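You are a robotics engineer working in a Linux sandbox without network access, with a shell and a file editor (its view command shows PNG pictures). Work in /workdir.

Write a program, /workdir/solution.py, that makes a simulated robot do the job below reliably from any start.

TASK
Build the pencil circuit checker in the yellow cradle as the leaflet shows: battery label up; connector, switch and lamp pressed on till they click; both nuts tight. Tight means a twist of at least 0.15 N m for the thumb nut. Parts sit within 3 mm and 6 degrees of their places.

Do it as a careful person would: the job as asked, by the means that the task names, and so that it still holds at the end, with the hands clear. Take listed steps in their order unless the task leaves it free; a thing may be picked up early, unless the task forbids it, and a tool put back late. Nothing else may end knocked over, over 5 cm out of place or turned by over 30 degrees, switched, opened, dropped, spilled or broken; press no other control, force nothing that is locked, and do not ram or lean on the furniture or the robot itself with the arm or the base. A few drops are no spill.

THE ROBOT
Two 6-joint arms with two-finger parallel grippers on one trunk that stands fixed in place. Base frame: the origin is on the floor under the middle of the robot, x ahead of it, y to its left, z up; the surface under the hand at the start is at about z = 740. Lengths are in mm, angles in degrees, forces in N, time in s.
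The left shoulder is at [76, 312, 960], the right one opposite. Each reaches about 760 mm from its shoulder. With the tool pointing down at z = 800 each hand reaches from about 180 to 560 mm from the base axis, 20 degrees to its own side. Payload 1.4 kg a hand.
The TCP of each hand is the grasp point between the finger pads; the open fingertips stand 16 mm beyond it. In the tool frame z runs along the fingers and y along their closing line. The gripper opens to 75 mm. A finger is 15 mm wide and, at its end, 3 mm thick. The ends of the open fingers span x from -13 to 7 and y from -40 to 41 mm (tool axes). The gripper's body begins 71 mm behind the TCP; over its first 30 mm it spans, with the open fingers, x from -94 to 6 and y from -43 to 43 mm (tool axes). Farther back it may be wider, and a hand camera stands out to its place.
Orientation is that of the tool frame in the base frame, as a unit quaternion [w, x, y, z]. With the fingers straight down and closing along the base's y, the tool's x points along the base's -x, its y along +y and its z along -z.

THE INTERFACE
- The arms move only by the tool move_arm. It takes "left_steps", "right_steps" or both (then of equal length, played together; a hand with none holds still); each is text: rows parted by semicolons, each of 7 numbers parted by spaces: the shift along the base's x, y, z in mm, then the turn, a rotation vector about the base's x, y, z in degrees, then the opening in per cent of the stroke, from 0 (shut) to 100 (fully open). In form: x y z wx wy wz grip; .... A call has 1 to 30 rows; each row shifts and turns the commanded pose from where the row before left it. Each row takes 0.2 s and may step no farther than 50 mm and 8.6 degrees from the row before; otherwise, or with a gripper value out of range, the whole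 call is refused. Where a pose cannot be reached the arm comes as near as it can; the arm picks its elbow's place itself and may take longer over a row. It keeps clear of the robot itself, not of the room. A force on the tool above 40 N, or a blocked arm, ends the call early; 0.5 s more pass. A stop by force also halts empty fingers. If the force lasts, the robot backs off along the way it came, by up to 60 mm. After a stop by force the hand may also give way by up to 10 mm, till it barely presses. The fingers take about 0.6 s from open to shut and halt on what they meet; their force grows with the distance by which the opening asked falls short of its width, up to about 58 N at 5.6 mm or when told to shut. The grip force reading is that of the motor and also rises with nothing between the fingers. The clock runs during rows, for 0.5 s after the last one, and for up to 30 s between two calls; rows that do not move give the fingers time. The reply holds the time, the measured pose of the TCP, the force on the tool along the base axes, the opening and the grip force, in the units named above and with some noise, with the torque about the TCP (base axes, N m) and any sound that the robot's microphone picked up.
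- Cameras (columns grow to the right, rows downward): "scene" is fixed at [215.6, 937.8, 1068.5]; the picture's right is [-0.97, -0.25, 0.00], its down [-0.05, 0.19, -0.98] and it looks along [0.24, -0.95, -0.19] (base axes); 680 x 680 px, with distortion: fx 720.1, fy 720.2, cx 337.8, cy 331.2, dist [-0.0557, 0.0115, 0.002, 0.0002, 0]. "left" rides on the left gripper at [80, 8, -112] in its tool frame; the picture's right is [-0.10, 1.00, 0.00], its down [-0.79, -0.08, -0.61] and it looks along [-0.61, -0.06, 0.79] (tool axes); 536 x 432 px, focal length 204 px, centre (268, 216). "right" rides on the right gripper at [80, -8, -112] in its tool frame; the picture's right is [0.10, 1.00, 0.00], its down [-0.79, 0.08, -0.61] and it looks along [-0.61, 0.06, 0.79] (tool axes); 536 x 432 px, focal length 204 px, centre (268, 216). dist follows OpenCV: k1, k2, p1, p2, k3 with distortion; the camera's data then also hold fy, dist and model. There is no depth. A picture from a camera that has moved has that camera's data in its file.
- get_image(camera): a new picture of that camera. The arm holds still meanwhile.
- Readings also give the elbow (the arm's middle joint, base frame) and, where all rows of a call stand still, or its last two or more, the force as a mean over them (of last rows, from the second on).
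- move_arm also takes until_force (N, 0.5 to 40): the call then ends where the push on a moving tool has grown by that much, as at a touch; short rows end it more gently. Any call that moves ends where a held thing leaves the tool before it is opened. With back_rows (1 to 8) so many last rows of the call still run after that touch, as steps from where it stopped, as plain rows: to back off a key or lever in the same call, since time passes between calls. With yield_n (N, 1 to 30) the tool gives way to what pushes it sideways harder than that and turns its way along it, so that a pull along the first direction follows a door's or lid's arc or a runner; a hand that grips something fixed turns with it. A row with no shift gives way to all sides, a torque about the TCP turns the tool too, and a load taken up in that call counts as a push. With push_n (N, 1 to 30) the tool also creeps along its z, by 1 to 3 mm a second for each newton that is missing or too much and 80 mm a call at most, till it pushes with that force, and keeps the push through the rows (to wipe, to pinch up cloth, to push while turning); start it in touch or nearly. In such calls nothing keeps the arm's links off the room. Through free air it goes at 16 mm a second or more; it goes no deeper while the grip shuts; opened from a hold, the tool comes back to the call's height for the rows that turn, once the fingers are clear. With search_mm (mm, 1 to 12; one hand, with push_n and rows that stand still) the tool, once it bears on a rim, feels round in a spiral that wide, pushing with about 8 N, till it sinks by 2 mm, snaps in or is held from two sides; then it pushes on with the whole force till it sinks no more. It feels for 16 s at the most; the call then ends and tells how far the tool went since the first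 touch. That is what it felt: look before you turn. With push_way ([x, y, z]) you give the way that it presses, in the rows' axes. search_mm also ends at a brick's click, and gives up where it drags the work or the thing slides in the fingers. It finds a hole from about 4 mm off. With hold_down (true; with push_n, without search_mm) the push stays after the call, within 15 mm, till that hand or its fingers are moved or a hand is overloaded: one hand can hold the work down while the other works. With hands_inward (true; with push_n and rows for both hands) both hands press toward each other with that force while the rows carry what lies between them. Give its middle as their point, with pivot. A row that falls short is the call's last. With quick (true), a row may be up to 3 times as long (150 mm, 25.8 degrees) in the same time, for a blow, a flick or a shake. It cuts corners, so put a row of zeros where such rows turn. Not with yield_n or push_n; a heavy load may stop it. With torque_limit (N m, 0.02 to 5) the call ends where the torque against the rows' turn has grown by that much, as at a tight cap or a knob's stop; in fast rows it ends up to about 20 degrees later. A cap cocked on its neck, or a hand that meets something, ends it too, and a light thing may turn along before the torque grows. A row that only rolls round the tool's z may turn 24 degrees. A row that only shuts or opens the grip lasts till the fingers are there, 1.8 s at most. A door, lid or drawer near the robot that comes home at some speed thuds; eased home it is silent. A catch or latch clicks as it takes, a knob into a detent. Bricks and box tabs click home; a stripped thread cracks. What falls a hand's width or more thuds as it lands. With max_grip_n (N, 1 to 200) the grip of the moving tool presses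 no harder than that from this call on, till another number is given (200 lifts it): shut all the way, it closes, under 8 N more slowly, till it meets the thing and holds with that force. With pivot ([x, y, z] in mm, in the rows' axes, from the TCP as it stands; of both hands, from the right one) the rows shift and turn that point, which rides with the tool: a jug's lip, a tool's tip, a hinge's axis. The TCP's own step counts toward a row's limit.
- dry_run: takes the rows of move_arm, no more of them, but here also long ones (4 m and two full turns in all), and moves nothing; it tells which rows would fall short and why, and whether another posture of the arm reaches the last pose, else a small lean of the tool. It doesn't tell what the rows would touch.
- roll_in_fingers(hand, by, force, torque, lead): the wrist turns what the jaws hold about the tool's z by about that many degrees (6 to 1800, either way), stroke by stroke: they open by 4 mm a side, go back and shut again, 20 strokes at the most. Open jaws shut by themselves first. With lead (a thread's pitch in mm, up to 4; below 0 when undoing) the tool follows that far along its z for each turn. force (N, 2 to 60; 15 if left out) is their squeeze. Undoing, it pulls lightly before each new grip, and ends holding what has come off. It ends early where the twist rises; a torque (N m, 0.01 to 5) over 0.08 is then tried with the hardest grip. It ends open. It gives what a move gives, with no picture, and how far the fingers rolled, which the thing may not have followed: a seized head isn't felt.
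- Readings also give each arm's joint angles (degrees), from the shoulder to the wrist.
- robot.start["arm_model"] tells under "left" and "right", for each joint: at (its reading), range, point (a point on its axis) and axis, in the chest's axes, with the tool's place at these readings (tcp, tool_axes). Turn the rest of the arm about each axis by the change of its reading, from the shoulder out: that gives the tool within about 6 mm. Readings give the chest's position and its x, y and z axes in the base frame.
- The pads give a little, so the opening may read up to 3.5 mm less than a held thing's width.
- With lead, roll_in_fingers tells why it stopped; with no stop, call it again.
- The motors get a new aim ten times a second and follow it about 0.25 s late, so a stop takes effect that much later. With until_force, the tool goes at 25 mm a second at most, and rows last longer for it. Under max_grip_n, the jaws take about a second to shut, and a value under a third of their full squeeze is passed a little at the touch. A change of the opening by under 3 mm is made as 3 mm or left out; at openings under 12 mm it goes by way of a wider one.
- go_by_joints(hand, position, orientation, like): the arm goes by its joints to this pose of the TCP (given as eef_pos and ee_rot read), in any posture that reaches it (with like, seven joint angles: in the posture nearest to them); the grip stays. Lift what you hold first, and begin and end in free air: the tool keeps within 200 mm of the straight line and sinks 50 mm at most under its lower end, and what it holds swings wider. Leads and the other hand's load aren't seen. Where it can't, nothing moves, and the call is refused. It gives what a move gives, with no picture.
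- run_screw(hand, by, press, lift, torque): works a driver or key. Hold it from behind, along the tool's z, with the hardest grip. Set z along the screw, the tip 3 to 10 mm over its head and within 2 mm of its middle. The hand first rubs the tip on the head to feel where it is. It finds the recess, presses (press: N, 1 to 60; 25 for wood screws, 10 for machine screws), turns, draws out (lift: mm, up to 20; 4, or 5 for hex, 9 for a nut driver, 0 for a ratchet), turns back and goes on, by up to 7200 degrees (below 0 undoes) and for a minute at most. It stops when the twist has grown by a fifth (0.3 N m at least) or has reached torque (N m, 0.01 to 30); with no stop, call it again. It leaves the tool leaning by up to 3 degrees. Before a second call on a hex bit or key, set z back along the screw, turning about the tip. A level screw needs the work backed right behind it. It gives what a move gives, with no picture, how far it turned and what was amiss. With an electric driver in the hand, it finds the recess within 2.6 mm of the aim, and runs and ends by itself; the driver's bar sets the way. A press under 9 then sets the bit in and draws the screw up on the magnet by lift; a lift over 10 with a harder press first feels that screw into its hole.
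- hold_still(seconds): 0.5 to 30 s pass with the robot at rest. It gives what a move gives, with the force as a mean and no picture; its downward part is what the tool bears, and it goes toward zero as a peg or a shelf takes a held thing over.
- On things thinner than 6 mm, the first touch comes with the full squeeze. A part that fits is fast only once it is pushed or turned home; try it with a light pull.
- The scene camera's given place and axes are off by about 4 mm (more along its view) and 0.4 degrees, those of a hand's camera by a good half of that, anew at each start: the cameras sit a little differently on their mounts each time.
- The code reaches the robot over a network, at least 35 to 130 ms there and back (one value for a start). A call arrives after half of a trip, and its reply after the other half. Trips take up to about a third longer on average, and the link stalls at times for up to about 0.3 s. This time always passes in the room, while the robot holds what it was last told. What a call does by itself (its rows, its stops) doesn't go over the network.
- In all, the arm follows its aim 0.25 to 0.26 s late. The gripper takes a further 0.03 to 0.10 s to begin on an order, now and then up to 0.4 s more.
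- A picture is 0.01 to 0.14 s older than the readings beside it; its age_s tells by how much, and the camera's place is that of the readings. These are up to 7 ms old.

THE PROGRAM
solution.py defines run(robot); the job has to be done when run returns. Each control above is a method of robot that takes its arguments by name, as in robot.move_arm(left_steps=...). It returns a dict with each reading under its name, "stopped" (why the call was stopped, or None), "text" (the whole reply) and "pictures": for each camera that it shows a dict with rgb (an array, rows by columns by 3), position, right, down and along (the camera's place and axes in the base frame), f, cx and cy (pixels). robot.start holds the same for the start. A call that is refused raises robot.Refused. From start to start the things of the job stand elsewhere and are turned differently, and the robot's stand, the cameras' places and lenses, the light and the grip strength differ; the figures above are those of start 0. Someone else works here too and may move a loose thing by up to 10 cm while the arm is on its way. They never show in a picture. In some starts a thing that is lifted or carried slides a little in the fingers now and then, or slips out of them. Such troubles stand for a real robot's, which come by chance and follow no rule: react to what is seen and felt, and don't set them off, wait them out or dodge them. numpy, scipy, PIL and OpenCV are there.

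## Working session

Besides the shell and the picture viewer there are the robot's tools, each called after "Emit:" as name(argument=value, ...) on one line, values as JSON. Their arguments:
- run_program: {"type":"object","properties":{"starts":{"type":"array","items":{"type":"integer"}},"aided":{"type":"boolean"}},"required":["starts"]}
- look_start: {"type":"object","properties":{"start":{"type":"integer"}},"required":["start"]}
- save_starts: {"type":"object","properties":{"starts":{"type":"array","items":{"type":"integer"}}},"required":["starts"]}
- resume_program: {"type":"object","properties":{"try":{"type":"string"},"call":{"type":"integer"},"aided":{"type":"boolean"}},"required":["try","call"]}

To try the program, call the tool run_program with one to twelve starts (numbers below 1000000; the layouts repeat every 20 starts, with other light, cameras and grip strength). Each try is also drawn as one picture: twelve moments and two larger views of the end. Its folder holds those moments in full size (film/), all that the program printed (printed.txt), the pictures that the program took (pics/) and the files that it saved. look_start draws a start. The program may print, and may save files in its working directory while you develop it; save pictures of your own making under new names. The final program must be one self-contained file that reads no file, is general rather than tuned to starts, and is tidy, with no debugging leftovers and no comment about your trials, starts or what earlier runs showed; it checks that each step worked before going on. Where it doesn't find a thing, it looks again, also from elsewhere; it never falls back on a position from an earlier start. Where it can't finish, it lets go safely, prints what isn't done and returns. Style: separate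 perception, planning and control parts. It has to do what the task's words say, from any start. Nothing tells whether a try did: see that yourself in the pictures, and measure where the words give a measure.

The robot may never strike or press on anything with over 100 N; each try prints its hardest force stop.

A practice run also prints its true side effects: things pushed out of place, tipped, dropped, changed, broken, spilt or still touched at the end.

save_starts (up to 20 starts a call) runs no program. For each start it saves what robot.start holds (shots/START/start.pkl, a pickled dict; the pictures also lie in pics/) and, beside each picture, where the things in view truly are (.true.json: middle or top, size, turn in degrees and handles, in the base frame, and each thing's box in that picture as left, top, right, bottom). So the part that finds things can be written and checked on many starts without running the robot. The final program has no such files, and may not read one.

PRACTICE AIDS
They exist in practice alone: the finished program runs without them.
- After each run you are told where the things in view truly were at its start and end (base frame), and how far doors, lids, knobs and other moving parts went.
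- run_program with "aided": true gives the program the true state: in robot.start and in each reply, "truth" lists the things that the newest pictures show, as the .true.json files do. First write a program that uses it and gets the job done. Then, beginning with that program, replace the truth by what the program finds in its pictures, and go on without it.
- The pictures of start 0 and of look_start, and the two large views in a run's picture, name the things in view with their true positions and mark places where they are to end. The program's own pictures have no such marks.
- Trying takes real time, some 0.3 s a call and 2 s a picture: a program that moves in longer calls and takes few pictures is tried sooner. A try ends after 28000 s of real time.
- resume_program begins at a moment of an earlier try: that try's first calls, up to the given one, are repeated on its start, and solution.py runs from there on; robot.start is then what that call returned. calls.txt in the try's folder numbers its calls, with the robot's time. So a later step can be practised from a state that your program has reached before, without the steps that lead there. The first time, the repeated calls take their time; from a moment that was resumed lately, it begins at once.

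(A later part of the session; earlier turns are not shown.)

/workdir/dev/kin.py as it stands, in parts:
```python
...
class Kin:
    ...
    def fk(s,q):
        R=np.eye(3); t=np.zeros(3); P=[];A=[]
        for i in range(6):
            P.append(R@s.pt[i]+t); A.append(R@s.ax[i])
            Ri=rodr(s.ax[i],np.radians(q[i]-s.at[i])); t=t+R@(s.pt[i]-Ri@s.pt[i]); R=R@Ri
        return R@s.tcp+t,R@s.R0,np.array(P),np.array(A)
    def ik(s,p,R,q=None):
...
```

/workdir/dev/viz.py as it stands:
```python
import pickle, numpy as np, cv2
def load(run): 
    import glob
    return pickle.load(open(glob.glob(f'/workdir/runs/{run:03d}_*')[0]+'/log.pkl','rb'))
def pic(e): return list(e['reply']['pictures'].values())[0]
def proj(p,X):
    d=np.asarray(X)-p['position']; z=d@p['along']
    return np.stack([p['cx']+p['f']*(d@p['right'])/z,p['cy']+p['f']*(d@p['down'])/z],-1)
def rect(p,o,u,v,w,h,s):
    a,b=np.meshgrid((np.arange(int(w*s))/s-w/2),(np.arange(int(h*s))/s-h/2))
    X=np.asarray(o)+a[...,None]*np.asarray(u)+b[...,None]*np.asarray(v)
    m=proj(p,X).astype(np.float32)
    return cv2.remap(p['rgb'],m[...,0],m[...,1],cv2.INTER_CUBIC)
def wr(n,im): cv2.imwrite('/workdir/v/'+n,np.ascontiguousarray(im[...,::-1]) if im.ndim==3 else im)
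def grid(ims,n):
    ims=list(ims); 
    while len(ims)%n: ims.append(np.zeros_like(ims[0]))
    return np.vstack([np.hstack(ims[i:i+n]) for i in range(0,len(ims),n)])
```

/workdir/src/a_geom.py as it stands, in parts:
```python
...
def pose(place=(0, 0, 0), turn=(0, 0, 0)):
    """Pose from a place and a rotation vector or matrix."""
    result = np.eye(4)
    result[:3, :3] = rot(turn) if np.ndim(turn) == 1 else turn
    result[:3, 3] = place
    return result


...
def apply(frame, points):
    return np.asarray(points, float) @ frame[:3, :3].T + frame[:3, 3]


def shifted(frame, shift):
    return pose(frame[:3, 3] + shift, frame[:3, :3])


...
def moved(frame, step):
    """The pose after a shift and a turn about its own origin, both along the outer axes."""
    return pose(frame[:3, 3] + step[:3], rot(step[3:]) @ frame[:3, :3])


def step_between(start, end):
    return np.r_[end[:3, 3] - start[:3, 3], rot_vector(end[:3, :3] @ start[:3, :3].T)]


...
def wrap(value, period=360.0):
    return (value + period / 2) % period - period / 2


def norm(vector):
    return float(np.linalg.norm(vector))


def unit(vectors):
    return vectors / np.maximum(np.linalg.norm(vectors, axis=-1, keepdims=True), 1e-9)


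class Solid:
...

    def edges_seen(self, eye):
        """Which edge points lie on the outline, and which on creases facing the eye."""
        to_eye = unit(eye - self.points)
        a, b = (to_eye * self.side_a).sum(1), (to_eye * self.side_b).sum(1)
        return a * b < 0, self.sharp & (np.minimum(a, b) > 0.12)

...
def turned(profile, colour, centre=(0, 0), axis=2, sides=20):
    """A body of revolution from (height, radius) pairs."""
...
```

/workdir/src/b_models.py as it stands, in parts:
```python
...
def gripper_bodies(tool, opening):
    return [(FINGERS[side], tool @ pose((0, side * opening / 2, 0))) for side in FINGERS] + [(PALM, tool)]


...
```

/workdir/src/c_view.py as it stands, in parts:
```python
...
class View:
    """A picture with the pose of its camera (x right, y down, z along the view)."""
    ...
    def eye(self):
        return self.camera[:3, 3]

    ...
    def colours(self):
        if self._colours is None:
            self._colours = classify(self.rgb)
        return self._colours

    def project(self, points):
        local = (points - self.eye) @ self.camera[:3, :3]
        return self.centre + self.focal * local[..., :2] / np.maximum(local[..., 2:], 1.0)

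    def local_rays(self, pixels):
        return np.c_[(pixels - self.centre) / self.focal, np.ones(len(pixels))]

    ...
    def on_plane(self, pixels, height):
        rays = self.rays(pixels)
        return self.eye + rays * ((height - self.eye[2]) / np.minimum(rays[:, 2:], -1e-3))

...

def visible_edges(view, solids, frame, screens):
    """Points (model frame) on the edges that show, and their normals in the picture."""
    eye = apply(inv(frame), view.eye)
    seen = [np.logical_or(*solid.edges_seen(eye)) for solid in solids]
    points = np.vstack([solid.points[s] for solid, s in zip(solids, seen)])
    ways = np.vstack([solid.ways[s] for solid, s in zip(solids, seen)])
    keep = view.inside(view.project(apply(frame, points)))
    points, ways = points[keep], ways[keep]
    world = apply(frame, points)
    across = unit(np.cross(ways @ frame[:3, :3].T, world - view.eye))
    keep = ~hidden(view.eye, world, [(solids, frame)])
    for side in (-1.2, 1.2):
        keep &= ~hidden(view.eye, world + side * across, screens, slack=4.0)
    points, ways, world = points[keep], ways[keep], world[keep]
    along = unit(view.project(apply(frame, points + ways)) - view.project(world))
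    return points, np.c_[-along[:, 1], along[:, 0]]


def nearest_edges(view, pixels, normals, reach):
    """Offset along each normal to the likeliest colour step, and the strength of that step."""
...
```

```bash
cd /workdir; for s in 4 7 11; do grep -o '[0-9.]*s$' runs/006_start$s/printed.txt | tr -d s | paste -sd+ | bc; done; ls -l --time-style=full-iso runs/006*/log.pkl; grep -v '^pic\|^left\|^chest\|elbow' runs/006_start11/printed.txt | head -90
cat > dev/s1.py <<'EOF'
import sys; sys.path.insert(0,'dev')
import pickle,numpy as np
from kin import Kin
from base import q2R
np.set_printoptions(suppress=True,linewidth=200,precision=2)
for st in (4,7,11):
    L=pickle.load(open(f'runs/006_start{st}/log.pkl','rb')); d=pickle.load(open(f'shots/{st}/start.pkl','rb')); side='right'; k=Kin(d,side)
    E=[];T=[]
    for i,e in enumerate(L):
        if e['kind']!='move': continue
        r=e['reply']; q=np.array(r[side+'_joint angles'])[k.idx]
        qc=k.ik(e['cp'],e['cR'],q)[0]; p,R,P,A=k.fk(q)
        tau=np.cross(A,p-P)@r[side+'_ft_force']/1000+A@r[side+'_ft_torque']
        if st==11: print(i,q-qc,tau)
        if i<29 or i>40: E.append(q-qc);T.append(tau)
    E=np.radians(E);T=np.array(T); print(st,'K',[np.polyfit(E[:,j],T[:,j],1).round(2) for j in range(6)])
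EOF
python3 dev/s1.py
```

```text
-rw-r--r-- 1 agent agent 24579912 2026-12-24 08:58:12.174040484 +0000 runs/006_start11/log.pkl
-rw-r--r-- 1 agent agent 23958783 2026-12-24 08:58:07.130040710 +0000 runs/006_start4/log.pkl
-rw-r--r-- 1 agent agent 23958492 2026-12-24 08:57:55.958041212 +0000 runs/006_start7/log.pkl
right t=1.6 cmd [ 425. -135.  872.] err [-1.8 -1.1  1.2] [ 0.2 -0.  -0.3] F [-2.2, -0.8, 0.1] w 0.0 None [] 1.3s
right t=2.7 cmd [ 425. -135.  788.] err [-0.  -1.2  1.5] [ 0.2 -0.1 -0.3] F [1.3, -0.5, 0.9] w 0.0 None [] 1.3s
right t=3.9 cmd [ 425. -135.  785.] err [-0.1 -1.1  1.9] [ 0.2 -0.  -0.3] F [0.3, -0.4, 0.0] w 0.0 None [] 1.0s
right t=5.1 cmd [ 425. -135.  782.] err [ 0.1 -0.9  1.9] [ 0.1  0.1 -0.3] F [-2.0, -0.7, -0.3] w 0.0 None [] 1.3s
right t=6.3 cmd [ 425. -135.  779.] err [ 0.2 -0.7  1.8] [ 0.2 -0.  -0.3] F [0.0, -0.1, 0.3] w 0.0 None [] 1.1s
right t=7.5 cmd [ 425. -135.  776.] err [ 0.2 -0.9  1.9] [ 0.2 -0.1 -0.3] F [-0.1, -0.7, 0.6] w 0.0 None [] 1.5s
right t=8.7 cmd [ 425. -135.  773.] err [ 0.3 -0.3  1.6] [ 0.2 -0.  -0.3] F [-0.1, 0.2, 0.1] w 0.0 None [] 1.0s
right t=9.9 cmd [ 425. -135.  770.] err [ 0.2 -0.4  1.5] [ 0.2 -0.  -0.3] F [0.1, -0.5, 1.1] w 0.0 None [] 1.0s
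right t=11.2 cmd [ 425. -135.  767.] err [ 0.7 -0.4  2.4] [ 0.2 -0.1 -0.3] F [-0.2, 0.7, 0.6] w 0.0 None [] 1.4s
right t=12.4 cmd [ 425. -135.  764.] err [ 0.6 -0.4  4. ] [ 0.2 -0.  -0.3] F [0.2, -0.2, 6.1] w 0.0 None [] 2.0s
right t=13.6 cmd [ 425. -135.  761.] err [ 0.5 -0.4  6.3] [ 0.2 -0.  -0.3] F [-1.3, -1.3, 10.8] w 0.0 None [] 2.7s
right t=14.8 cmd [ 425. -135.  758.] err [ 0.3 -0.4  8.8] [ 0.2  0.1 -0.3] F [0.2, -0.1, 14.7] w 0.0 None [] 2.0s
right t=16.0 cmd [ 425. -135.  755.] err [-0.  -0.7 11.4] [ 0.2  0.2 -0.3] F [2.6, 0.6, 18.8] w 0.0 None [] 3.1s
right t=17.2 cmd [ 425. -135.  752.] err [-0.6 -0.4 13.5] [ 0.2  0.3 -0.3] F [2.1, 0.8, 23.4] w 0.0 None [] 2.3s
right t=18.4 cmd [ 425. -135.  749.] err [-2.3 -0.9 15.2] [ 0.2  0.9 -0.3] F [0.9, 0.1, 27.5] w 0.0 None [] 2.5s
right t=19.7 cmd [ 425. -135.  746.] err [-2.9 -1.2 16.9] [ 0.2  1.1 -0.2] F [1.7, 0.4, 29.2] w 0.0 None [] 2.2s
t: 19.7
right_eef_pos: [422.1, -136.2, 762.9]
right_ee_rot: [-0.01, 0.002, 1.0, 0.002]
right_ft_force: [1.7, 0.4, 29.2]
right_mean force: [1.28, -0.29, 29.57]
right_ft_torque: [-0.04, 0.06, -0.01]
right_gripper_width: 0.0
right_grip_force: 38.1
right_joint angles: [21.7, 50.4, 0.0, 83.4, 47.2, 89.4, 22.0]
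right joints allow a turn about the tool's z of: [90.0, -140.0]
right t=21.1 cmd [ 425. -135.  792.] err [-0.8 -0.4 -3.5] [ 0.5  0.3 -0.2] F [-0.6, -0.4, -0.9] w 0.0 None [] 1.9s
right t=23.0 cmd [ 425. -135.  757.] err [ 0.8 -0.4 12. ] [ 0.6  0.1 -0.2] F [-1.0, 0.5, 0.3] w 0.0 stopped in row 1 (right hand): the force on the tool changed by as much as was asked; the commanded pose now lies on the row's line, as far along as the tool got [] 2.2s
t: 23.0
right_eef_pos: [425.8, -135.4, 769.0]
right_ee_rot: [-0.001, 0.002, 1.0, 0.005]
right_ft_force: [-1.0, 0.5, 0.3]
right_ft_torque: [0.0, 0.03, 0.02]
right_gripper_width: 0.0
right_grip_force: 37.3
right_joint angles: [21.7, 49.4, 0.0, 83.4, 47.0, 89.4, 21.9]
right joints allow a turn about the tool's z of: [90.0, -140.0]
stopped in row 1 (right hand): the force on the tool changed by as much as was asked; the commanded pose now lies on the row's line, as far along as the tool got
right t=24.2 cmd [ 425. -135.  757.] err [ 0.8 -0.4 11.9] [ 0.6  0.1 -0.2] F [-0.3, 0.2, -0.3] w 0.0 None [] 2.0s
t: 24.2
right_eef_pos: [425.8, -135.4, 768.9]
right_ee_rot: [-0.001, 0.002, 1.0, 0.005]
right_ft_force: [-0.3, 0.2, -0.3]
right_mean force: [-0.44, -0.08, 0.54]
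right_ft_torque: [0.0, 0.02, 0.01]
right_gripper_width: 0.0
right_grip_force: 37.8
right_joint angles: [21.7, 49.4, 0.0, 83.4, 47.0, 89.4, 21.9]
right joints allow a turn about the tool's z of: [90.0, -140.0]
right t=26.8 cmd [ 425. -135.  757.] err [ 0.  -0.7  8.9] [ 0.5  0.3 -0.3] F [1.5, -0.5, 20.8] w 0.0 None [] 6.5s
t: 26.8
right_eef_pos: [425.0, -135.7, 765.9]
right_ee_rot: [-0.003, 0.003, 1.0, 0.004]
right_ft_force: [1.5, -0.5, 20.8]
right_mean force: [0.78, -0.36, 18.0]
right_ft_torque: [0.02, 0.01, 0.01]
right_gripper_width: 0.0
right_grip_force: 37.6
right_joint angles: [21.6, 49.9, 0.0, 83.3, 47.0, 89.4, 21.9]
right joints allow a turn about the tool's z of: [90.0, -140.0]
right t=28.0 cmd [ 425. -135.  757.] err [-0.1 -0.7  8.9] [ 0.5  0.3 -0.3] F [1.3, -0.1, 21.6] w 0.0 None [] 2.0s
t: 28.0
right_eef_pos: [424.9, -135.7, 765.9]
right_ee_rot: [-0.003, 0.003, 1.0, 0.004]
right_ft_force: [1.3, -0.1, 21.6]
right_mean force: [0.88, -0.1, 20.92]
right_ft_torque: [-0.01, 0.05, -0.04]
right_gripper_width: 0.0
right_grip_force: 37.7
right_joint angles: [21.6, 49.9, 0.0, 83.3, 47.0, 89.4, 21.9]
right joints allow a turn about the tool's z of: [90.0, -140.0]
right t=29.1 cmd [ 425. -135.  817.] err [-0.2 -1.6 -3.3] [ 0.5  0.3 -0.3] F [0.5, 0.9, -1.1] w 0.0 None [] 1.9s
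right t=30.8 cmd [ 250. -135.  832.] err [3.  0.6 1.6] [-0.1  0.   0.6] F [1.9, -0.7, -0.2] w 0.0 None [] 2.0s
right t=31.8 cmd [ 250. -135.  766.] err [1.2 0.  1.6] [-0.  -0.3  0.5] F [-0.4, -0.4, 0.4] w 0.0 None [] 0.9s
right t=33.0 cmd [ 254. -135.  766.] err [1.  0.6 1.2] [ 0.  -0.3  0.2] F [0.1, -0.2, 1.0] w 0.0 None [] 1.5s
right t=34.2 cmd [ 258. -135.  766.] err [1.6 1.7 0.4] [ 0.1 -0.5  0.1] F [-0.8, -0.5, 0.4] w 0.0 None [] 1.0s
right t=35.4 cmd [ 262. -135.  766.] err [1.6 1.6 0.6] [ 0.1 -0.5  0.1] F [-0.5, -1.0, 0.5] w 0.0 None [] 1.5s
right t=36.6 cmd [ 266. -135.  766.] err [-0.8  0.8  1.1] [-0.1 -0.2  0.1] F [-1.4, -0.2, 0.9] w 0.0 None [] 2.6s
right t=37.8 cmd [ 270. -135.  766.] err [-3.9 -0.7  0.7] [-0.6  0.8  0.2] F [-2.3, -0.1, 0.7] w 0.0 None [] 2.4s
right t=39.0 cmd [ 274. -135.  766.] err [-7.5 -2.   2.1] [-0.8  1.6  0.1] F [-3.7, -0.2, 0.1] w 0.0 None [] 2.5s
right t=40.2 cmd [ 278. -135.  766.] err [-10.9  -3.1   2.2] [-0.9  2.3  0.1] F [-4.8, -0.7, 0.5] w 0.0 None [] 3.1s
right t=41.4 cmd [ 282. -135.  766.] err [-14.5  -3.7   2.9] [-1.   3.1  0.1] F [-4.5, 0.3, 0.7] w 0.0 None [] 2.8s
right t=42.6 cmd [ 286. -135.  766.] err [-7.6 -1.4  2.7] [-0.7  1.5  0.2] F [-2.0, -1.0, 2.0] w 0.0 None [] 2.4s
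right t=43.9 cmd [ 290. -135.  766.] err [-7.7 -1.3  2.7] [-0.6  1.6  0.2] F [-2.5, -0.2, 2.7] w 0.0 None [] 2.6s
right t=45.1 cmd [ 294. -135.  766.] err [-7.6 -1.7  2.4] [-0.6  1.5  0.1] F [-1.8, -0.9, 2.3] w 0.0 None [] 2.2s
right t=46.3 cmd [ 298. -135.  766.] err [-7.3 -1.3  2.6] [-0.6  1.5  0.1] F [-2.2, -0.8, 1.9] w 0.0 None [] 2.5s
right t=47.5 cmd [ 302. -135.  766.] err [-7.4 -0.8  2.4] [-0.6  1.5  0.2] F [-2.3, -1.0, 2.6] w 0.0 None [] 2.4s
right t=48.7 cmd [ 306. -135.  766.] err [-7.5 -1.   2.5] [-0.5  1.4  0.2] F [-2.3, -0.1, 1.4] w 0.0 None [] 2.2s
right t=49.9 cmd [ 310. -135.  766.] err [-7.4 -0.7  2.5] [-0.5  1.3  0.2] F [-1.2, -2.0, 2.2] w 0.0 None [] 2.7s
right t=51.1 cmd [ 314. -135.  766.] err [-6.3 -1.1  2.3] [-0.5  1.3  0.1] F [-1.8, -0.2, 2.4] w 0.0 None [] 3.0s
4 K [array([16.55,  0.06]), array([163.68,   0.23]), array([77.34, -0.25]), array([22.19,  0.03]), array([13.54, -0.08]), array([1.66, 0.  ])]
7 K [array([30.63, -0.03]), array([352.11,   1.4 ]), array([231.6 ,   0.55]), array([27.89, -0.04]), array([14.14, -0.05]), array([ 0.88, -0.01])]
0 [-0.16 -0.56  0.7  -0.13 -0.2   0.24] [-0.    0.19  0.67  0.59 -0.04  0.03]
1 [-0.26 -0.37  0.28 -0.1  -0.2   0.14] [-0.43 -0.54 -0.55 -0.23  0.15  0.01]
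2 [-0.26 -0.38  0.19  0.09 -0.2   0.14] [-0.19 -0.02 -0.04 -0.03  0.12 -0.03]
4 [-0.16 -0.3  -0.07  0.38 -0.2   0.14] [ 0.08  0.5   0.81  0.51  0.02 -0.04]
6 [-0.16 -0.32 -0.04  0.26 -0.2   0.14] [-0.01 -0.1  -0.04  0.03  0.05 -0.03]
8 [-0.16 -0.34  0.1   0.15 -0.2   0.14] [-0.26 -0.17  0.01  0.1   0.1  -0.01]
10 [-0.06 -0.27  0.05  0.13 -0.2   0.14] [ 0.06 -0.04 -0.02  0.   -0.    0.04]
12 [-0.16 -0.2   0.01  0.2  -0.2   0.14] [-0.2  -0.41 -0.17  0.06  0.07 -0.02]
14 [-0.16 -0.34 -0.13  0.27 -0.2   0.14] [ 0.28 -0.19 -0.09  0.05 -0.12  0.04]
16 [-0.16 -0.48 -0.26  0.54 -0.2   0.14] [-0.09 -2.33 -1.12  0.24 -0.04 -0.03]
18 [-0.16 -0.73 -0.28  1.01 -0.2   0.14] [-0.29 -3.76 -1.3   0.87 -0.06 -0.03]
20 [-0.16 -0.99 -0.38  1.47 -0.2   0.14] [-0.05 -5.55 -2.62  0.63 -0.22 -0.02]
22 [-0.16 -1.34 -0.48  1.83 -0.2   0.14] [-0.24 -7.56 -4.22  0.24 -0.24  0.06]
24 [-0.16 -1.6  -0.47  2.28 -0.3   0.14] [-0.04 -9.2  -4.87  0.54 -0.37  0.03]
26 [-0.26 -1.57 -0.75  3.13 -0.5   0.04] [ -0.14 -10.47  -5.04   1.09  -0.47   0.04]
28 [-0.26 -1.74 -0.83  3.58 -0.6   0.04] [ -0.14 -11.27  -5.62   0.97  -0.48   0.03]
30 [-0.26  0.24  0.43 -0.56 -0.6  -0.06] [-0.03  0.45  0.4   0.12  0.03 -0.04]
31 [-0.26 -1.4  -0.51  1.72 -0.6  -0.06] [ 0.37  0.06  0.24  0.22 -0.16  0.  ]
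33 [-0.26 -1.4  -0.51  1.72 -0.6  -0.06] [ 0.13  0.17  0.15  0.06 -0.05 -0.  ]
35 [-0.36 -0.9  -0.61  1.72 -0.6  -0.06] [-0.42 -8.14 -4.14  0.58 -0.23 -0.02]
37 [-0.36 -0.9  -0.61  1.72 -0.6  -0.06] [-0.29 -8.38 -4.22  0.67 -0.31  0.04]
39 [-0.46  0.16  0.4  -0.54 -0.6  -0.06] [ 0.23  0.29 -0.06 -0.25 -0.09  0.06]
40 [-0.17  0.39 -1.06  0.66  0.   -0.78] [-0.44 -0.08 -0.39 -0.27  0.26 -0.04]
41 [ 0.02 -0.34 -0.19  0.24  0.2  -0.48] [ 0.01  0.01  0.19  0.14 -0.   -0.04]
43 [ 0.18 -0.34 -0.05  0.    0.2  -0.13] [-0.05 -0.21 -0.1   0.06  0.01 -0.02]
45 [ 0.22 -0.15 -0.1  -0.14  0.2   0.12] [-0.01  0.08  0.35  0.24 -0.04  0.02]
47 [ 0.26 -0.26 -0.14 -0.2   0.2   0.15] [-0.13  0.06  0.34  0.24  0.03 -0.03]
49 [ 0.39 -0.37  0.03  0.25  0.2   0.28] [ 0.18  0.05  0.46  0.36 -0.13  0.  ]
51 [ 0.3   0.01 -0.08  1.08  0.    0.2 ] [ 0.33  0.22  0.77  0.51 -0.23  0.03]
53 [ 0.31 -0.11 -0.1   2.01 -0.2   0.21] [ 0.51  0.61  1.38  0.79 -0.3   0.04]
55 [ 0.41 -0.23  0.1   2.54 -0.5   0.31] [ 0.63  0.74  1.84  1.09 -0.37 -0.03]
57 [ 0.5  -0.16  0.11  3.25 -0.8   0.4 ] [ 0.76  0.56  1.5   0.94 -0.43  0.04]
59 [ 0.48 -0.38  0.02  1.97 -0.2   0.18] [ 0.11 -0.02  0.75  0.68 -0.1  -0.04]
61 [ 0.46 -0.22 -0.05  1.97 -0.3   0.15] [ 0.38 -0.22  0.64  0.69 -0.26 -0.02]
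63 [ 0.32 -0.35  0.08  1.87 -0.4   0.12] [ 0.08 -0.17  0.59  0.62 -0.09 -0.03]
65 [ 0.38 -0.29  0.03  1.87 -0.3   0.18] [ 0.16 -0.03  0.75  0.66 -0.14 -0.02]
67 [ 0.43 -0.23 -0.12  1.85 -0.3   0.23] [ 0.13 -0.14  0.77  0.78 -0.13 -0.03]
69 [ 0.37 -0.37  0.14  1.73 -0.4   0.17] [ 0.36  0.02  0.67  0.55 -0.22 -0.01]
71 [ 0.41 -0.42  0.12  1.61 -0.3   0.21] [-0.33 -0.16  0.6   0.63  0.15 -0.05]
73 [ 0.24 -0.37  0.1   1.58 -0.3   0.14] [ 0.23 -0.34  0.37  0.51 -0.22  0.01]
75 [ 0.22 -0.74 -0.79 -5.36  5.2  -0.88] [-1.88 -5.33 -5.1  -1.37  1.03 -0.14]
76 [ 0.12  0.5  -0.31 -0.3   0.9  -0.68] [-0.17 -0.02 -0.28 -0.25  0.08  0.05]
11 K [array([30.27, -0.06]), array([379.32,   1.51]), array([310.88,   0.04]), array([15.92,  0.13]), array([12.81, -0.08]), array([ 3.05, -0.01])]bash: bc: command not found
bash: bc: command not found
bash: bc: command not found
```

```bash
cd /workdir
cat > src/d_mat.py <<'EOF'
def classify(rgb):
    """The colour class of each pixel."""
    smooth = cv2.GaussianBlur(rgb, (0, 0), 0.7)
    hue, saturation, value = cv2.split(cv2.cvtColor(smooth, cv2.COLOR_RGB2HSV))
    vivid = saturation * value > 14
    rules = [(BLUE, vivid & (hue > 195) & (hue < 260) & (saturation > 0.5)),
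             (GREEN, vivid & (hue > 125) & (hue < 195) & (saturation > 0.2) & (value > 42)),
             (RED, vivid & ((hue < 18) | (hue > 335)) & (saturation > 0.42)),
             (YELLOW, vivid & (hue < 125) & (saturation > 0.62)),
             (WOOD, vivid & (hue < 90) & (saturation > 0.27)),
             (BLACK, value < 72)]
    return np.select([rule for _, rule in rules], [colour for colour, _ in rules], WHITE).astype(np.uint8)


# ======================================================================================
# Perception: where the camera is over the mat, and where the fingers are before it
# ======================================================================================


class GridLines:
    """The pixels of a picture that lie on the lines printed on the mat."""

    def __init__(self, view):
        self.view = view
        green = cv2.morphologyEx(np.uint8(view.colours == GREEN), cv2.MORPH_CLOSE, np.ones((3, 3)))
        self.mat = cv2.erode(green, np.ones((7, 7)), borderType=cv2.BORDER_CONSTANT, borderValue=0) > 0
        self.shade = np.log(view.rgb @ np.float32([0.4, 0.45, 0.15]) + 8)
        smooth = cv2.GaussianBlur(self.shade, (0, 0), 0.8)
        gy, gx = np.gradient(smooth)
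        xx, yy, xy = (cv2.Sobel(smooth, -1, *order) / 4 for order in ((2, 0), (0, 2), (1, 1)))
        spread = np.hypot((xx - yy) / 2, xy)
        bend = (xx + yy) / 2 - spread
        angle = 0.5 * np.arctan2(-2 * xy, yy - xx)
        crest = -(gx * np.cos(angle) + gy * np.sin(angle)) / np.minimum(bend, -1e-6)
        on_line = self.mat & (np.abs(crest) < 0.6) & (bend < -0.02) & (spread > -0.3 * bend)
        across = np.c_[np.cos(angle[on_line]), np.sin(angle[on_line])]
        self.rays = view.local_rays(np.argwhere(on_line)[:, ::-1] + crest[on_line, None] * across)
        self.planes = np.cross(self.rays, np.c_[-across[:, 1], across[:, 0], np.zeros(len(across))])

    def locate(self, guess, leeway):
        """The camera pose that puts the lines on the grid, and the share of them that agree."""
        planes, rays = self.planes @ guess[:3, :3].T, self.rays @ guess[:3, :3].T
        axis = (np.abs(planes[:, 1]) > np.abs(planes[:, 0])).astype(int)
        ground = rays[:, :2] / np.maximum(-rays[:, 2:], 0.05)
        out = np.linalg.norm(ground, axis=1)
        apart = np.linalg.norm(ground - np.median(ground[out <= np.quantile(out, 0.6)], 0), axis=1)
        seed = np.argsort(apart)[:2500:3]
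        camera = self._search(guess, leeway, self.rays[seed], axis[seed])
        return self._refine(camera, axis, apart / apart[seed].max())

    @staticmethod
    def _search(guess, leeway, rays, axis):
        """Tries tilts, headings and heights for the one at which the lines are most periodic."""
        heights = guess[2, 3] * (1 + 0.02 * np.arange(-3 - 3 * leeway, 4 + 3 * leeway))
        yaws = np.radians(np.arange(-3 - 3 * leeway, 4 + 3 * leeway))
        ways = np.c_[np.cos(yaws), -np.sin(yaws)], np.c_[np.sin(yaws), np.cos(yaws)]
        best, camera = -1.0, None
        for tilt in itertools.product(2.5 * np.arange(-leeway, leeway + 1), repeat=2):
            turn = rot((*tilt, 0)) @ guess[:3, :3]
            turned_rays = rays @ turn.T
            ground = turned_rays[:, :2] / -turned_rays[:, 2:] * (2 * np.pi / GRID_PITCH)
            phases = [np.float32(heights[:, None, None] * (ways[k] @ ground[axis == k].T)) for k in (0, 1)]
            waves = np.dstack([np.cos(phase).sum(-1) + 1j * np.sin(phase).sum(-1) for phase in phases])
            score = np.abs(waves).sum(-1)
            i, j = np.unravel_index(score.argmax(), score.shape)
            if score[i, j] > best:
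                place = -np.angle(waves[i, j]) * GRID_PITCH / (2 * np.pi)
                place = guess[:2, 3] + wrap(place - guess[:2, 3], GRID_PITCH)
                best, camera = score[i, j], pose((*place, heights[i]), rot((0, 0, np.degrees(yaws[j]))) @ turn)
        return camera

    def _refine(self, camera, axis, apart):
        """Least squares over a region that grows from the middle outward."""
        each = np.arange(len(axis)), axis
        for radius, scale in ((1, 3), (1, 1.5), (1.4, 1.5), (2, 1), (3, 0.8), (5, 0.6), (9, 0.5), (9, 0.4), (9, 0.4)):
            rays = self.rays @ camera[:3, :3].T
            depth = camera[2, 3] / np.maximum(-rays[:, 2], 1e-3)
            gradient = np.eye(3)[axis]
            gradient[:, 2] = rays[each] * depth / camera[2, 3]
            pixel = np.abs(depth) * np.linalg.norm((gradient @ camera[:3, :3])[:, :2], axis=1) / self.view.focal
            miss = wrap(camera[axis, 3] + rays[each] * depth, GRID_PITCH) / pixel
            slopes = np.c_[gradient, np.radians(np.cross(rays * depth[:, None], gradient))] / pixel[:, None]
            weight = (apart <= radius) * (pixel < 2.5) / (1 + (miss / scale) ** 2) ** 2
            normal = slopes.T @ (slopes * weight[:, None]) + 1e-3 * np.eye(6)
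            camera = moved(camera, -np.linalg.solve(normal, slopes.T @ (weight * miss)))
        return camera, (weight > 0.3).sum() / max((weight > 0).sum(), 1)

    def count_off(self, camera, guess):
        """Shifts the camera by whole squares so that the heavy lines fall where they are printed."""
        share = np.float32(self.mat)
        mean = cv2.GaussianBlur(self.shade * share, (0, 0), 4) / np.maximum(cv2.GaussianBlur(share, (0, 0), 4), 1e-3)
        contrast = (self.shade - mean)[self.mat]
        rays = self.view.local_rays(np.argwhere(self.mat)[:, ::-1]) @ camera[:3, :3].T
        depth = camera[2, 3] / np.maximum(-rays[:, 2], 1e-3)
        camera = camera.copy()
        for axis in (0, 1):
            lines = (camera[axis, 3] + rays[:, axis] * depth - HEAVY_LINE_AT[axis]) / GRID_PITCH
            on_line = (depth < 350) & (np.abs(wrap(lines, 1.0)) < 0.08)
            number = np.round(lines[on_line]).astype(int) % 5
            brightness = np.bincount(number, contrast[on_line], 5) / (np.bincount(number, minlength=5) + 20)
            place = camera[axis, 3] - GRID_PITCH * brightness.argmax()
            camera[axis, 3] = guess[axis, 3] + wrap(place - guess[axis, 3], 5 * GRID_PITCH)
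        return camera


def register(view):
    """Replaces the view's guessed camera pose by the one that the mat shows, if it can."""
    lines = GridLines(view)
    if len(lines.rays) < 500:
        return
    for leeway in (0, 1, 3):
        camera, agreement = lines.locate(view.camera, leeway)
        if agreement > 0.5:
            view.camera, view.registered = lines.count_off(camera, view.camera), True
            return


def sight_cradle(view, level):
    """The middle of the largest yellow patch on the mat and its size in pixels."""
    yellow = cv2.morphologyEx(np.uint8(view.colours == YELLOW), cv2.MORPH_CLOSE, np.ones((3, 3)))
    count, labels, stats, _ = cv2.connectedComponentsWithStats(yellow)
    for label in 1 + np.argsort(-stats[1:, cv2.CC_STAT_AREA])[:8]:
        patch = labels == label
        around = cv2.dilate(np.uint8(patch), np.ones((15, 15))) > patch
        places = view.on_plane(np.argwhere(patch)[:, ::-1], level + CRADLE_MIDDLE[2])
        if np.mean(view.colours[around] == GREEN) > 0.2 and 15 < norm(places.std(0)) < 90:
            return np.median(places, 0), patch.sum()
    return None, 0


def nominal_mount(side):
    """The pose of a hand's camera in its tool frame, as drawn."""
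    sign = 1 if side == "left" else -1
    return pose((79.5, 7.8 * sign, -112.3), rot((0, 0, 90 + 5.58 * sign)) @ rot((-37.72, 0, 0)))


def measure_mount(shots, mount):
    """Corrects the camera's place on the hand by the fingers' outline in (picture, opening) shots."""
    outlines = []
    for picture, opening in shots:
        view = View(picture, mount)
        for solids, frame in gripper_bodies(pose(), opening)[:2]:
            points, normals = visible_edges(view, solids[:4], frame, [], creases=False)
            trusted = (points[:, 0] > 0) | (points[:, 2] > -29)
            outlines.append((view, apply(frame, points[trusted]), normals[trusted]))
    across = np.arange(-7, 7.1, 0.7)
    shifts = np.array(list(itertools.product(across, across, range(-6, 7, 3)))) @ mount[:3, :3].T
    score = np.zeros(len(shifts))
    for view, points, normals in outlines:
        shade = cv2.GaussianBlur(np.log(view.rgb.mean(2) + 20), (0, 0), 1)
        slope = np.dstack([cv2.Sobel(shade, -1, 1, 0), cv2.Sobel(shade, -1, 0, 1)])
        pixels = np.round(view.project(points + shifts[:, None])).astype(int)
        score += np.sqrt(np.abs((slope[pixels[..., 1], pixels[..., 0]] * normals).sum(-1))).sum(1)
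    shift = shifts[score.argmax()]
    for reach in (3, 2, 1.5, 1.5):
        normal, pull = 0.1 * np.eye(3), np.zeros(3)
        for view, points, normals in outlines:
            slopes, misses, weights = edge_misses(view, points + shift, normals, reach)
            normal += slopes.T @ (slopes * weights[:, None])
            pull += slopes.T @ (weights * misses)
        shift = shift + np.linalg.solve(normal, pull)
    return shifted(mount, -shift)


EOF
python3 - <<'EOF'
s=open('/workdir/src/c_view.py').read()
s=s.replace('''def visible_edges(view, solids, frame, screens):''','''def visible_edges(view, solids, frame, screens, creases=True):''')
s=s.replace('''    seen = [np.logical_or(*solid.edges_seen(eye)) for solid in solids]
''','''    seen = [solid.edges_seen(eye, creases) for solid in solids]
''')
s=s.rstrip()+'''


def edge_misses(view, points, normals, reach):
    """For model edge points: pixels moved per mm, pixels to the edge seen, and how far to trust that."""
    pixels = view.project(points)
    misses, strength = nearest_edges(view, pixels, normals, reach)
    slopes = ((view.project(points[:, None] + 0.1 * np.eye(3)) - pixels[:, None]) * normals[:, None]).sum(2) / 0.1
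    return slopes, misses, strength ** 2 / (strength ** 2 + 10 ** 2) / (1 + (misses / (0.4 * reach)) ** 2) ** 2


def fit_edges(sights, solids, frame, freedom, reaches=(4, 3, 2, 1.5, 1.5), expected=None):
    """Refines a pose on the edges in (view, screens) sights.

    freedom holds, as columns, the steps by which the pose may plausibly differ from the expected
    one.  Returns the pose and the share of its edges that the pictures bear out.
    """
    expected = frame if expected is None else expected
    support = 0.0
    for reach in reaches:
        normal = np.eye(freedom.shape[1])
        pull = np.linalg.pinv(freedom) @ step_between(frame, expected)
        trust = []
        for view, screens in sights:
            points, normals = visible_edges(view, solids, frame, screens)
            if len(points):
                arms = points @ frame[:3, :3].T
                slopes, misses, weights = edge_misses(view, arms + frame[:3, 3], normals, reach)
                slopes = np.c_[slopes, np.radians(np.cross(arms, slopes))] @ freedom
                normal += slopes.T @ (slopes * weights[:, None])
                pull += slopes.T @ (weights * misses)
                trust.extend(weights)
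        frame = moved(frame, freedom @ np.linalg.solve(normal, pull))
        support = np.sum(trust) / (len(trust) + 5)
    return frame, support


'''
open('/workdir/src/c_view.py','w').write(s)
EOF
cat > src/f_arm.py <<'EOF'
# ======================================================================================
# Planning: the arm's kinematics, calibrated as it goes
# ======================================================================================


class Kinematics:
    """The arm as its motors tell it, in the base frame."""

    def __init__(self, start, side):
        model = {key: np.array(value, float) for key, value in start["arm_model"][side].items()}
        moving = np.linalg.norm(model["axis"], axis=1) > 0.5
        self.limits = model["range"][moving]
        self.points, self.axes = model["point"][moving] + start["chest position"], unit(model["axis"][moving])
        self.home = pose(model["tcp"] + start["chest position"], model["tool_axes"].T)
        self.home, self.points, self.axes = self.chain(-model["at"][moving])
        self.axes, self.home[:3, :3] = self.axes.round(), self.home[:3, :3].round()
        self.points[:, 1] = self.points[0, 1]
        self.points[4:] = self.points[5, 0], self.points[0, 1], self.points[4, 2]
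        self.wrist = apply(inv(self.home), self.points[5])

    def chain(self, angles):
        """The tool's pose, with a point on each joint's axis and the axes."""
        frame, points, axes = np.eye(4), [], []
        for point, axis, angle in zip(self.points, self.axes, angles):
            points.append(apply(frame, point))
            axes.append(frame[:3, :3] @ axis)
            turn = rot(axis * angle)
            frame = frame @ pose(point - turn @ point, turn)
        return frame @ self.home, np.array(points), np.array(axes)

    def solve(self, tool):
        """The joint angles for a tool pose, and the degrees to spare before a limit or full stretch."""
        wrist = apply(tool, self.wrist) - self.points[0]
        heading = np.degrees(np.arctan2(wrist[1], wrist[0]))
        into_plane = rot((0, 0, -heading))
        turn = into_plane @ tool[:3, :3] @ self.home[:3, :3].T
        sense = self.axes[4, 0]
        pitch, roll = np.degrees(np.arctan2(sense * turn[[0, 1], [1, 0]], sense * turn[[2, 1], [1, 2]] * (1, -1)))
        forearm_end = into_plane @ wrist + self.points[0] - rot((0, pitch, 0)) @ (self.points[4] - self.points[3])
        upper, fore, span = (complex(link[2], link[0]) for link in
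                             (*np.diff(self.points[1:4], axis=0), forearm_end - self.points[1]))
        bend = np.arccos(np.clip((abs(span) ** 2 - abs(upper) ** 2 - abs(fore) ** 2) / (2 * abs(upper * fore)), -1, 1))
        elbow = bend + np.angle(upper / fore)
        shoulder, elbow = np.degrees([np.angle(span / (upper + fore * np.exp(1j * elbow))), elbow])
        angles = np.array([heading * self.axes[0, 2], shoulder, elbow, wrap(pitch - shoulder - elbow),
                           np.degrees(np.arccos(np.clip(turn[1, 1], -1, 1))), roll])
        spare = min((angles - self.limits[:, 0]).min(), (self.limits[:, 1] - angles).min(), np.degrees(bend) - 15)
        return angles, spare


class Calibration:
    """A Kalman filter for how the tool's true pose on the mat follows from the joint readings."""

    BASE, TOOL, OFFSET, SAG, PLAY = (slice(6 * i, 6 * i + 6) for i in range(5))
    SPREAD = np.r_[40, 40, 6, 1, 1, 1.5, 1, 1, 1, 0.5, 0.5, 0.5, [2.5] * 6, [0.8] * 6, [0.18] * 6]

    def __init__(self, kinematics, base):
        self.kinematics, self.origin = kinematics, base
        self.state, self.variance = np.zeros(30), np.diag(self.SPREAD ** 2)

    @property
    def base(self):
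        return self.origin @ pose(*np.split(self.state[self.BASE], 2))

    @property
    def tip(self):
        return pose(*np.split(self.state[self.TOOL], 2))

    def _load(self, angles):
        """The moment of the arm's weight about each joint, on a scale of about one."""
        _, points, axes = self.kinematics.chain(angles)
        masses = np.triu(np.tile([0, 0, 1.0, 0.6, 0, 1.0], (6, 1)), 1)
        levers = masses @ points - masses.sum(1)[:, None] * points
        return (levers[:, 0] * axes[:, 1] - levers[:, 1] * axes[:, 0]) / 500

    def _errors(self, angles):
        return self.state[self.OFFSET] + self.state[self.PLAY] + self.state[self.SAG] * self._load(angles)

    def true_pose(self, angles):
        return self.base @ self.kinematics.chain(angles + self._errors(angles))[0] @ self.tip

    def solve(self, tool):
        """The joint readings at which the tool truly has that pose, and the degrees to spare."""
        angles, spare = self.kinematics.solve(inv(self.base) @ tool @ inv(self.tip))
        return angles - self._errors(angles), spare

    def stir(self, travel):
        """Forgets the play of the joints as far as they have turned."""
        keep = np.ones(30)
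        keep[self.PLAY] = np.exp(-0.05 - np.abs(travel) / 2)
        self.state *= keep
        self.variance = self.variance * np.outer(keep, keep) + np.diag((1 - keep ** 2) * self.SPREAD ** 2)

    def learn(self, angles, seen):
        base, tool = self.base, self.true_pose(angles)
        _, points, axes = self.kinematics.chain(angles + self._errors(angles))

        def turning(about, through):
            return np.c_[np.radians(np.cross(about, tool[:3, 3] - through)), about].T

        def freed(frame):
            return np.c_[np.r_[frame[:3, :3], np.zeros((3, 3))], turning(frame[:3, :3].T, frame[:3, 3])]

        joints = turning(axes @ base[:3, :3].T, apply(base, points))
        slopes = np.c_[freed(base), freed(tool), joints, joints * self._load(angles), joints]
        noise = np.diag(np.repeat([0.15, 0.08], 3) ** 2)
        gain = self.variance @ slopes.T @ np.linalg.inv(slopes @ self.variance @ slopes.T + noise)
        self.state += gain @ step_between(tool, seen)
        kept = np.eye(30) - gain @ slopes
        self.variance = kept @ self.variance @ kept.T + gain @ noise @ gain.T


EOF
cat > dev/lib.py <<'EOF'
import glob,pickle,json,time,sys
sys.path.insert(0,'/workdir/dev')
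for _f in sorted(glob.glob('/workdir/src/*.py')): exec(compile(open(_f).read(),_f,'exec'))
from viz import wr,grid
np.set_printoptions(suppress=True,linewidth=200,precision=2)
def start(s): return pickle.load(open(f'/workdir/shots/{s}/start.pkl','rb'))
def truth(s):
    th={}
    for c in ('scene','left','right'):
        for t in json.load(open(f'/workdir/shots/{s}/pics/000_{c}.true.json'))['things']: th[(t['name'],tuple(t['centre']))]=t
    return list(th.values())
def overlay(v,bodies,size=500,pad=8,flip=True,screens=(),dots=True):
    pts=np.vstack([v.project(apply(fr,visible_edges(v,sol,fr,list(screens))[0])) for sol,fr in bodies])
    allp=np.vstack([v.project(apply(fr,s.corners)) for sol,fr in bodies for s in sol])
    c=(allp.min(0)+allp.max(0))/2; w=(allp.max(0)-allp.min(0)).max()+2*pad; s=size/w
    M=np.array([[s,0,size/2-s*c[0]],[0,s,size/2-s*c[1]]])
    im=np.clip(cv2.warpAffine(v.rgb,M,(size,size),flags=cv2.INTER_CUBIC),0,255).astype(np.uint8)
    if dots:
        for p in pts*s+M[:,2]: cv2.circle(im,(int(round(p[0])),int(round(p[1]))),1,(255,0,255),-1)
    return np.ascontiguousarray(im[::-1,::-1] if flip else im)
PAL=np.uint8([(30,120,80),(0,0,0),(255,255,255),(255,0,0),(0,0,255),(255,220,0),(150,120,0),(200,150,110),(150,150,150)])
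EOF
cat > dev/t1.py <<'EOF'
exec(open('/workdir/dev/lib.py').read())
print(nominal_mount('left').round(4)*100)
for s in range(20):
    d=start(s); b=[t for t in truth(s) if 'board' in t['name']][0]['centre']
    for side in ('left','right'):
        k=Kinematics(d,side); v=View(d['pictures'][side]); T=v.told@inv(nominal_mount(side)); q,sp=k.solve(T)
        if s<2: print(q,sp,d[side+'_joint angles'],step_between(T,k.chain(q)[0]))
        c,n=sight_cradle(v,752)
        t0=time.time(); m=measure_mount([(d['pictures'][side],75)],nominal_mount(side))
        print(s,side,n,None if c is None else c-CRADLE_MIDDLE-[b[0],b[1],752],(m-nominal_mount(side))[:3,3],'%.2f'%(time.time()-t0),end=' ')
        if c is not None:
            v.camera=shifted(v.told,CRADLE_MIDDLE-c); t0=time.time(); register(v); print(v.registered,sight_cradle(v,0)[0]-CRADLE_MIDDLE,'%.2f'%(time.time()-t0),end='')
        print()
EOF
python3 dev/t1.py
```

```text
[[    -9.72    -78.73    -60.89   7950.  ]
 [    99.53     -7.69     -5.95    780.  ]
 [     0.      -61.18     79.1  -11230.  ]
 [     0.        0.        0.      100.  ]]
[-37.76   4.24  94.2   81.26  90.45 -37.43] 6.735308823224045 [-37.5, 4.3, 0.0, 94.2, 81.2, 90.5, -37.2] [ 0. -0.  0. -0.  0.  0.]Traceback (most recent call last):
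  File "/workdir/dev/t1.py", line 9, in <module>
    t0=time.time(); m=measure_mount([(d['pictures'][side],75)],nominal_mount(side))
                      ~~~~~~~~~~~~~^^^^^^^^^^^^^^^^^^^^^^^^^^^^^^^^^^^^^^^^^^^^^^^^
  File "/workdir/src/d_mat.py", line 143, in measure_mount
    points, normals = visible_edges(view, solids[:4], frame, [], creases=False)
                      ~~~~~~~~~~~~~^^^^^^^^^^^^^^^^^^^^^^^^^^^^^^^^^^^^^^^^^^^^
  File "/workdir/src/c_view.py", line 64, in visible_edges
    seen = [solid.edges_seen(eye, creases) for solid in solids]
            ~~~~~~~~~~~~~~~~^^^^^^^^^^^^^^
TypeError: Solid.edges_seen() takes 2 positional arguments but 3 were given
```

```bash
cd /workdir; python3 - <<'EOF'
s=open('/workdir/src/a_geom.py').read()
s=s.replace('''    def edges_seen(self, eye):
        """Which edge points lie on the outline, and which on creases facing the eye."""''','''    def edges_seen(self, eye, creases):
        """Which edge points lie on the outline or, if wanted, on creases facing the eye."""''')
s=s.replace("return a * b < 0, self.sharp & (np.minimum(a, b) > 0.12)","return (a * b < 0) | (creases & self.sharp & (np.minimum(a, b) > 0.12))")
open('/workdir/src/a_geom.py','w').write(s)
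EOF
python3 dev/t1.py
```

```text
[[    -9.72    -78.73    -60.89   7950.  ]
 [    99.53     -7.69     -5.95    780.  ]
 [     0.      -61.18     79.1  -11230.  ]
 [     0.        0.        0.      100.  ]]
[-37.76   4.24  94.2   81.26  90.45 -37.43] 6.735308823224045 [-37.5, 4.3, 0.0, 94.2, 81.2, 90.5, -37.2] [ 0. -0.  0. -0.  0.  0.]
0 left 965 [ -0.85 -12.18   0.  ] [-1.2   1.28 -0.76] 0.15 True [-5.16 35.54  0.  ] 0.03
[30.15 14.11 90.83 74.67 90.21 29.81] 13.32654796141577 [30.1, 14.1, 0.0, 90.8, 74.7, 90.1, 29.8] [ 0. -0.  0. -0. -0.  0.]
0 right 319 [-43.12  22.83   0.  ] [ 0.9  -0.8  -3.32] 0.12 True [ -4.  -10.2   0. ] 0.03
[-35.37   4.31 102.52  72.85  90.45 -35.  ] 15.147195786053032 [-35.2, 4.3, 0.0, 102.6, 72.8, 90.5, -34.9] [ 0. -0. -0.  0.  0. -0.]
1 left 1390 [-9.26  2.43  0.  ] [ 0.99 -1.8  -0.57] 0.12 True [-7.8  -4.22  0.  ] 0.03
[41.56 11.78 86.63 81.2  89.73 41.28] 6.798017794835914 [41.5, 11.8, 0.0, 86.7, 81.2, 89.6, 41.3] [-0. -0. -0. -0.  0. -0.]
1 right 1372 [-2.59 13.25  0.  ] [0.21 1.61 0.97] 0.12 True [-13.8   -0.98   0.  ] 0.04
2 left 1121 [49.02 10.86  0.  ] [ 0.23  0.73 -0.57] 0.12 True [-65.71 -16.52   0.  ] 0.03
2 right 978 [-19.25   8.29   0.  ] [-1.97  2.24 -0.48] 0.12 True [-26.62 -12.48   0.  ] 0.04
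3 left 1499 [-58.7   43.67   0.  ] [-2.32 -2.47  0.81] 0.12 True [ 71.32 -46.73   0.  ] 0.03
3 right 970 [-49.93  -4.5    0.  ] [ 2.84  3.29 -0.82] 0.12 True [25.11  2.58  0.  ] 0.03
4 left 1602 [ 26.81 -11.2    0.  ] [-0.11  0.34  4.97] 0.09 True [-49.72   7.83   0.  ] 0.02
4 right 1331 [-46.99 -26.31   0.  ] [-1.71  1.57  3.26] 0.09 True [75.02 -1.44  0.  ] 0.03
5 left 2636 [ -5.36 -21.88   0.  ] [-0.67 -0.16  0.88] 0.09 True [-8.63  1.09  0.  ] 0.03
5 right 1549 [ 7.09 -9.47  0.  ] [ 0.96  0.6  -2.83] 0.09 True [-4.28 -1.49  0.  ] 0.03
6 left 1063 [-29.6    3.41   0.  ] [-0.64  0.3   1.99] 0.09 True [19.06 -2.09  0.  ] 0.02
6 right 1052 [-20.4  -11.73   0.  ] [-1.45  0.17 -0.8 ] 0.12 True [14.85 -4.35  0.  ] 0.04
7 left 1663 [ 13.85 -21.95   0.  ] [ 1.71  0.45 -3.01] 0.09 True [-6.48  6.74  0.  ] 0.03
7 right 1740 [-33.52 -32.88   0.  ] [-1.44 -0.12 -0.69] 0.09 True [44.44 48.42  0.  ] 0.03
8 left 1777 [-3.12 -8.35  0.  ] [-2.67 -0.1  -0.28] 0.09 True [1.47 7.76 0.  ] 0.02
8 right 2052 [ -6.67 -15.39   0.  ] [-0.65 -1.07 -0.11] 0.09 True [-7.08 -1.53  0.  ] 0.03
9 left 1903 [-23.23  -9.13   0.  ] [-4.05 -0.66  3.65] 0.09 True [-6.54  1.63  0.  ] 0.03
9 right 2564 [ 3.37 -1.81  0.  ] [-0.69  1.58  2.88] 0.09 True [-9.02 -2.46  0.  ] 0.03
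10 left 3058 [-0.51 -5.09  0.  ] [-3.18 -1.1   1.29] 0.10 True [-9.86  2.01  0.  ] 0.03
10 right 1807 [-19.55 -27.25   0.  ] [ 2.85 -0.51 -1.46] 0.09 True [40.93 -3.32  0.  ] 0.03
11 left 1315 [-22.83  22.18   0.  ] [-0.35  1.37 -1.36] 0.09 True [31.82  1.11  0.  ] 0.02
11 right 2099 [-14.81   7.34   0.  ] [-1.77  1.14 -0.72] 0.09 True [-6.29 -1.05  0.  ] 0.03
12 left 3988 [-15.31  -2.29   0.  ] [0.2  2.92 0.16] 0.09 True [-11.69   1.93   0.  ] 0.03
12 right 2466 [-6.16 30.8   0.  ] [ 4.2  -1.69 -0.42] 0.09 True [ -8.4  -51.18   0.  ] 0.03
13 left 3775 [-16.06   2.88   0.  ] [-1.1  -1.09  0.61] 0.09 True [-11.85   2.39   0.  ] 0.03
13 right 2859 [-10.59 -11.17   0.  ] [-1.69  0.09 -0.73] 0.10 True [-9.03 -1.18  0.  ] 0.03
14 left 1404 [ -9.92 -22.84   0.  ] [ 1.1 -0.  -1.9] 0.09 True [-7.96 -0.79  0.  ] 0.02
14 right 1008 [18.9   0.55  0.  ] [-0.98 -0.71  0.5 ] 0.09 True [-51.79 -12.81   0.  ] 0.02
15 left 1681 [-18.14   0.16   0.  ] [ 3.42  0.35 -5.23] 0.09 True [-16.66  -1.47   0.  ] 0.03
15 right 1540 [-22.51  -0.28   0.  ] [0.33 0.41 2.23] 0.09 True [34.47 -1.28  0.  ] 0.02
16 left 1614 [-5.43  3.86  0.  ] [ 4.57  1.09 -3.06] 0.10 True [-11.16   4.37   0.  ] 0.03
16 right 2024 [-0.36  7.16  0.  ] [ 2.43 -1.06 -0.61] 0.11 True [-6.59 -1.57  0.  ] 0.04
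17 left 1601 [-21.33 -20.91   0.  ] [-2.29  1.17 -1.04] 0.10 True [-22.28   1.63   0.  ] 0.03
17 right 2088 [19.62 14.89  0.  ] [0.08 0.12 0.23] 0.14 True [-57.26  -1.64   0.  ] 0.03
18 left 1290 [-29.61  -5.32   0.  ] [1.68 1.41 0.55] 0.09 True [24.78 -1.17  0.  ] 0.02
18 right 1915 [-24.9  -22.08   0.  ] [-0.65  0.39  0.8 ] 0.09 True [42.01 -2.45  0.  ] 0.03
19 left 2921 [-23.73   3.33   0.  ] [1.03 0.49 2.05] 0.10 True [40.11  1.71  0.  ] 0.05
19 right 2232 [-12.61  -4.24   0.  ] [ 1.63  0.36 -2.77] 0.09 True [-7.92 -1.47  0.  ] 0.03
```

```bash
cd /workdir; ls runs/006_start4/pics | head -8; cat runs/006_start4/pics/*right.json | head -c 900; echo; head -12 runs/006_start4/calls.txt; df -h /workdir | tail -1; rm runs/006*/log.pkl.bak 2>/dev/null; du -sh runs/*
```

```text
000_left.json
000_left.png
000_right.json
000_right.png
000_scene.json
000_scene.png
004_right.json
004_right.png
{"position": [192.8, -201.4, 1142.8], "right": [-0.1016, 0.9948, 0.0037], "down": [0.7897, 0.0785, 0.6085], "along": [0.605, 0.0647, -0.7936], "f": 203.9, "cx": 268.0, "cy": 216.0, "age_s": 0.023}{"position": [346.0, -191.9, 900.1], "right": [-0.0914, 0.9959, 0.0007], "down": [0.7932, 0.0725, 0.6047], "along": [0.6021, 0.0559, -0.7964], "f": 203.9, "cx": 268.0, "cy": 216.0, "age_s": 0.039}{"position": [346.2, -192.0, 897.1], "right": [-0.0917, 0.9957, 0.001], "down": [0.7919, 0.0723, 0.6064], "along": [0.6037, 0.0564, -0.7952], "f": 203.9, "cx": 268.0, "cy": 216.0, "age_s": 0.047}{"position": [345.9, -192.1, 894.3], "right": [-0.092, 0.9957, 0.0009], "down": [0.7922, 0.0726, 0.606], "along": [0.6033, 0.0564, -0.7956], "f": 203.9, "cx": 268.0, "cy": 216.0, "age_s": 0.021}{"position": [346.0, -192.4, 890.8], "right": [-0.0918, 0.9957, 0.0002], "down": [0.794, 0.0731, 0.6035], "along": [0.6
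1 2.0 s move_arm
2 3.2 s move_arm
3 4.4 s move_arm
4 4.5 s get_image
5 5.7 s move_arm
6 5.8 s get_image
7 7.0 s move_arm
8 7.1 s get_image
9 8.3 s move_arm
10 8.4 s get_image
11 9.7 s move_arm
12 9.8 s get_image
/dev/vda        252G  1.7G   80G   3% /
1.4M	runs/002_start1
14M	runs/003_start9
32M	runs/004_start13
56M	runs/005_start11
39M	runs/006_start11
39M	runs/006_start4
38M	runs/006_start7
```

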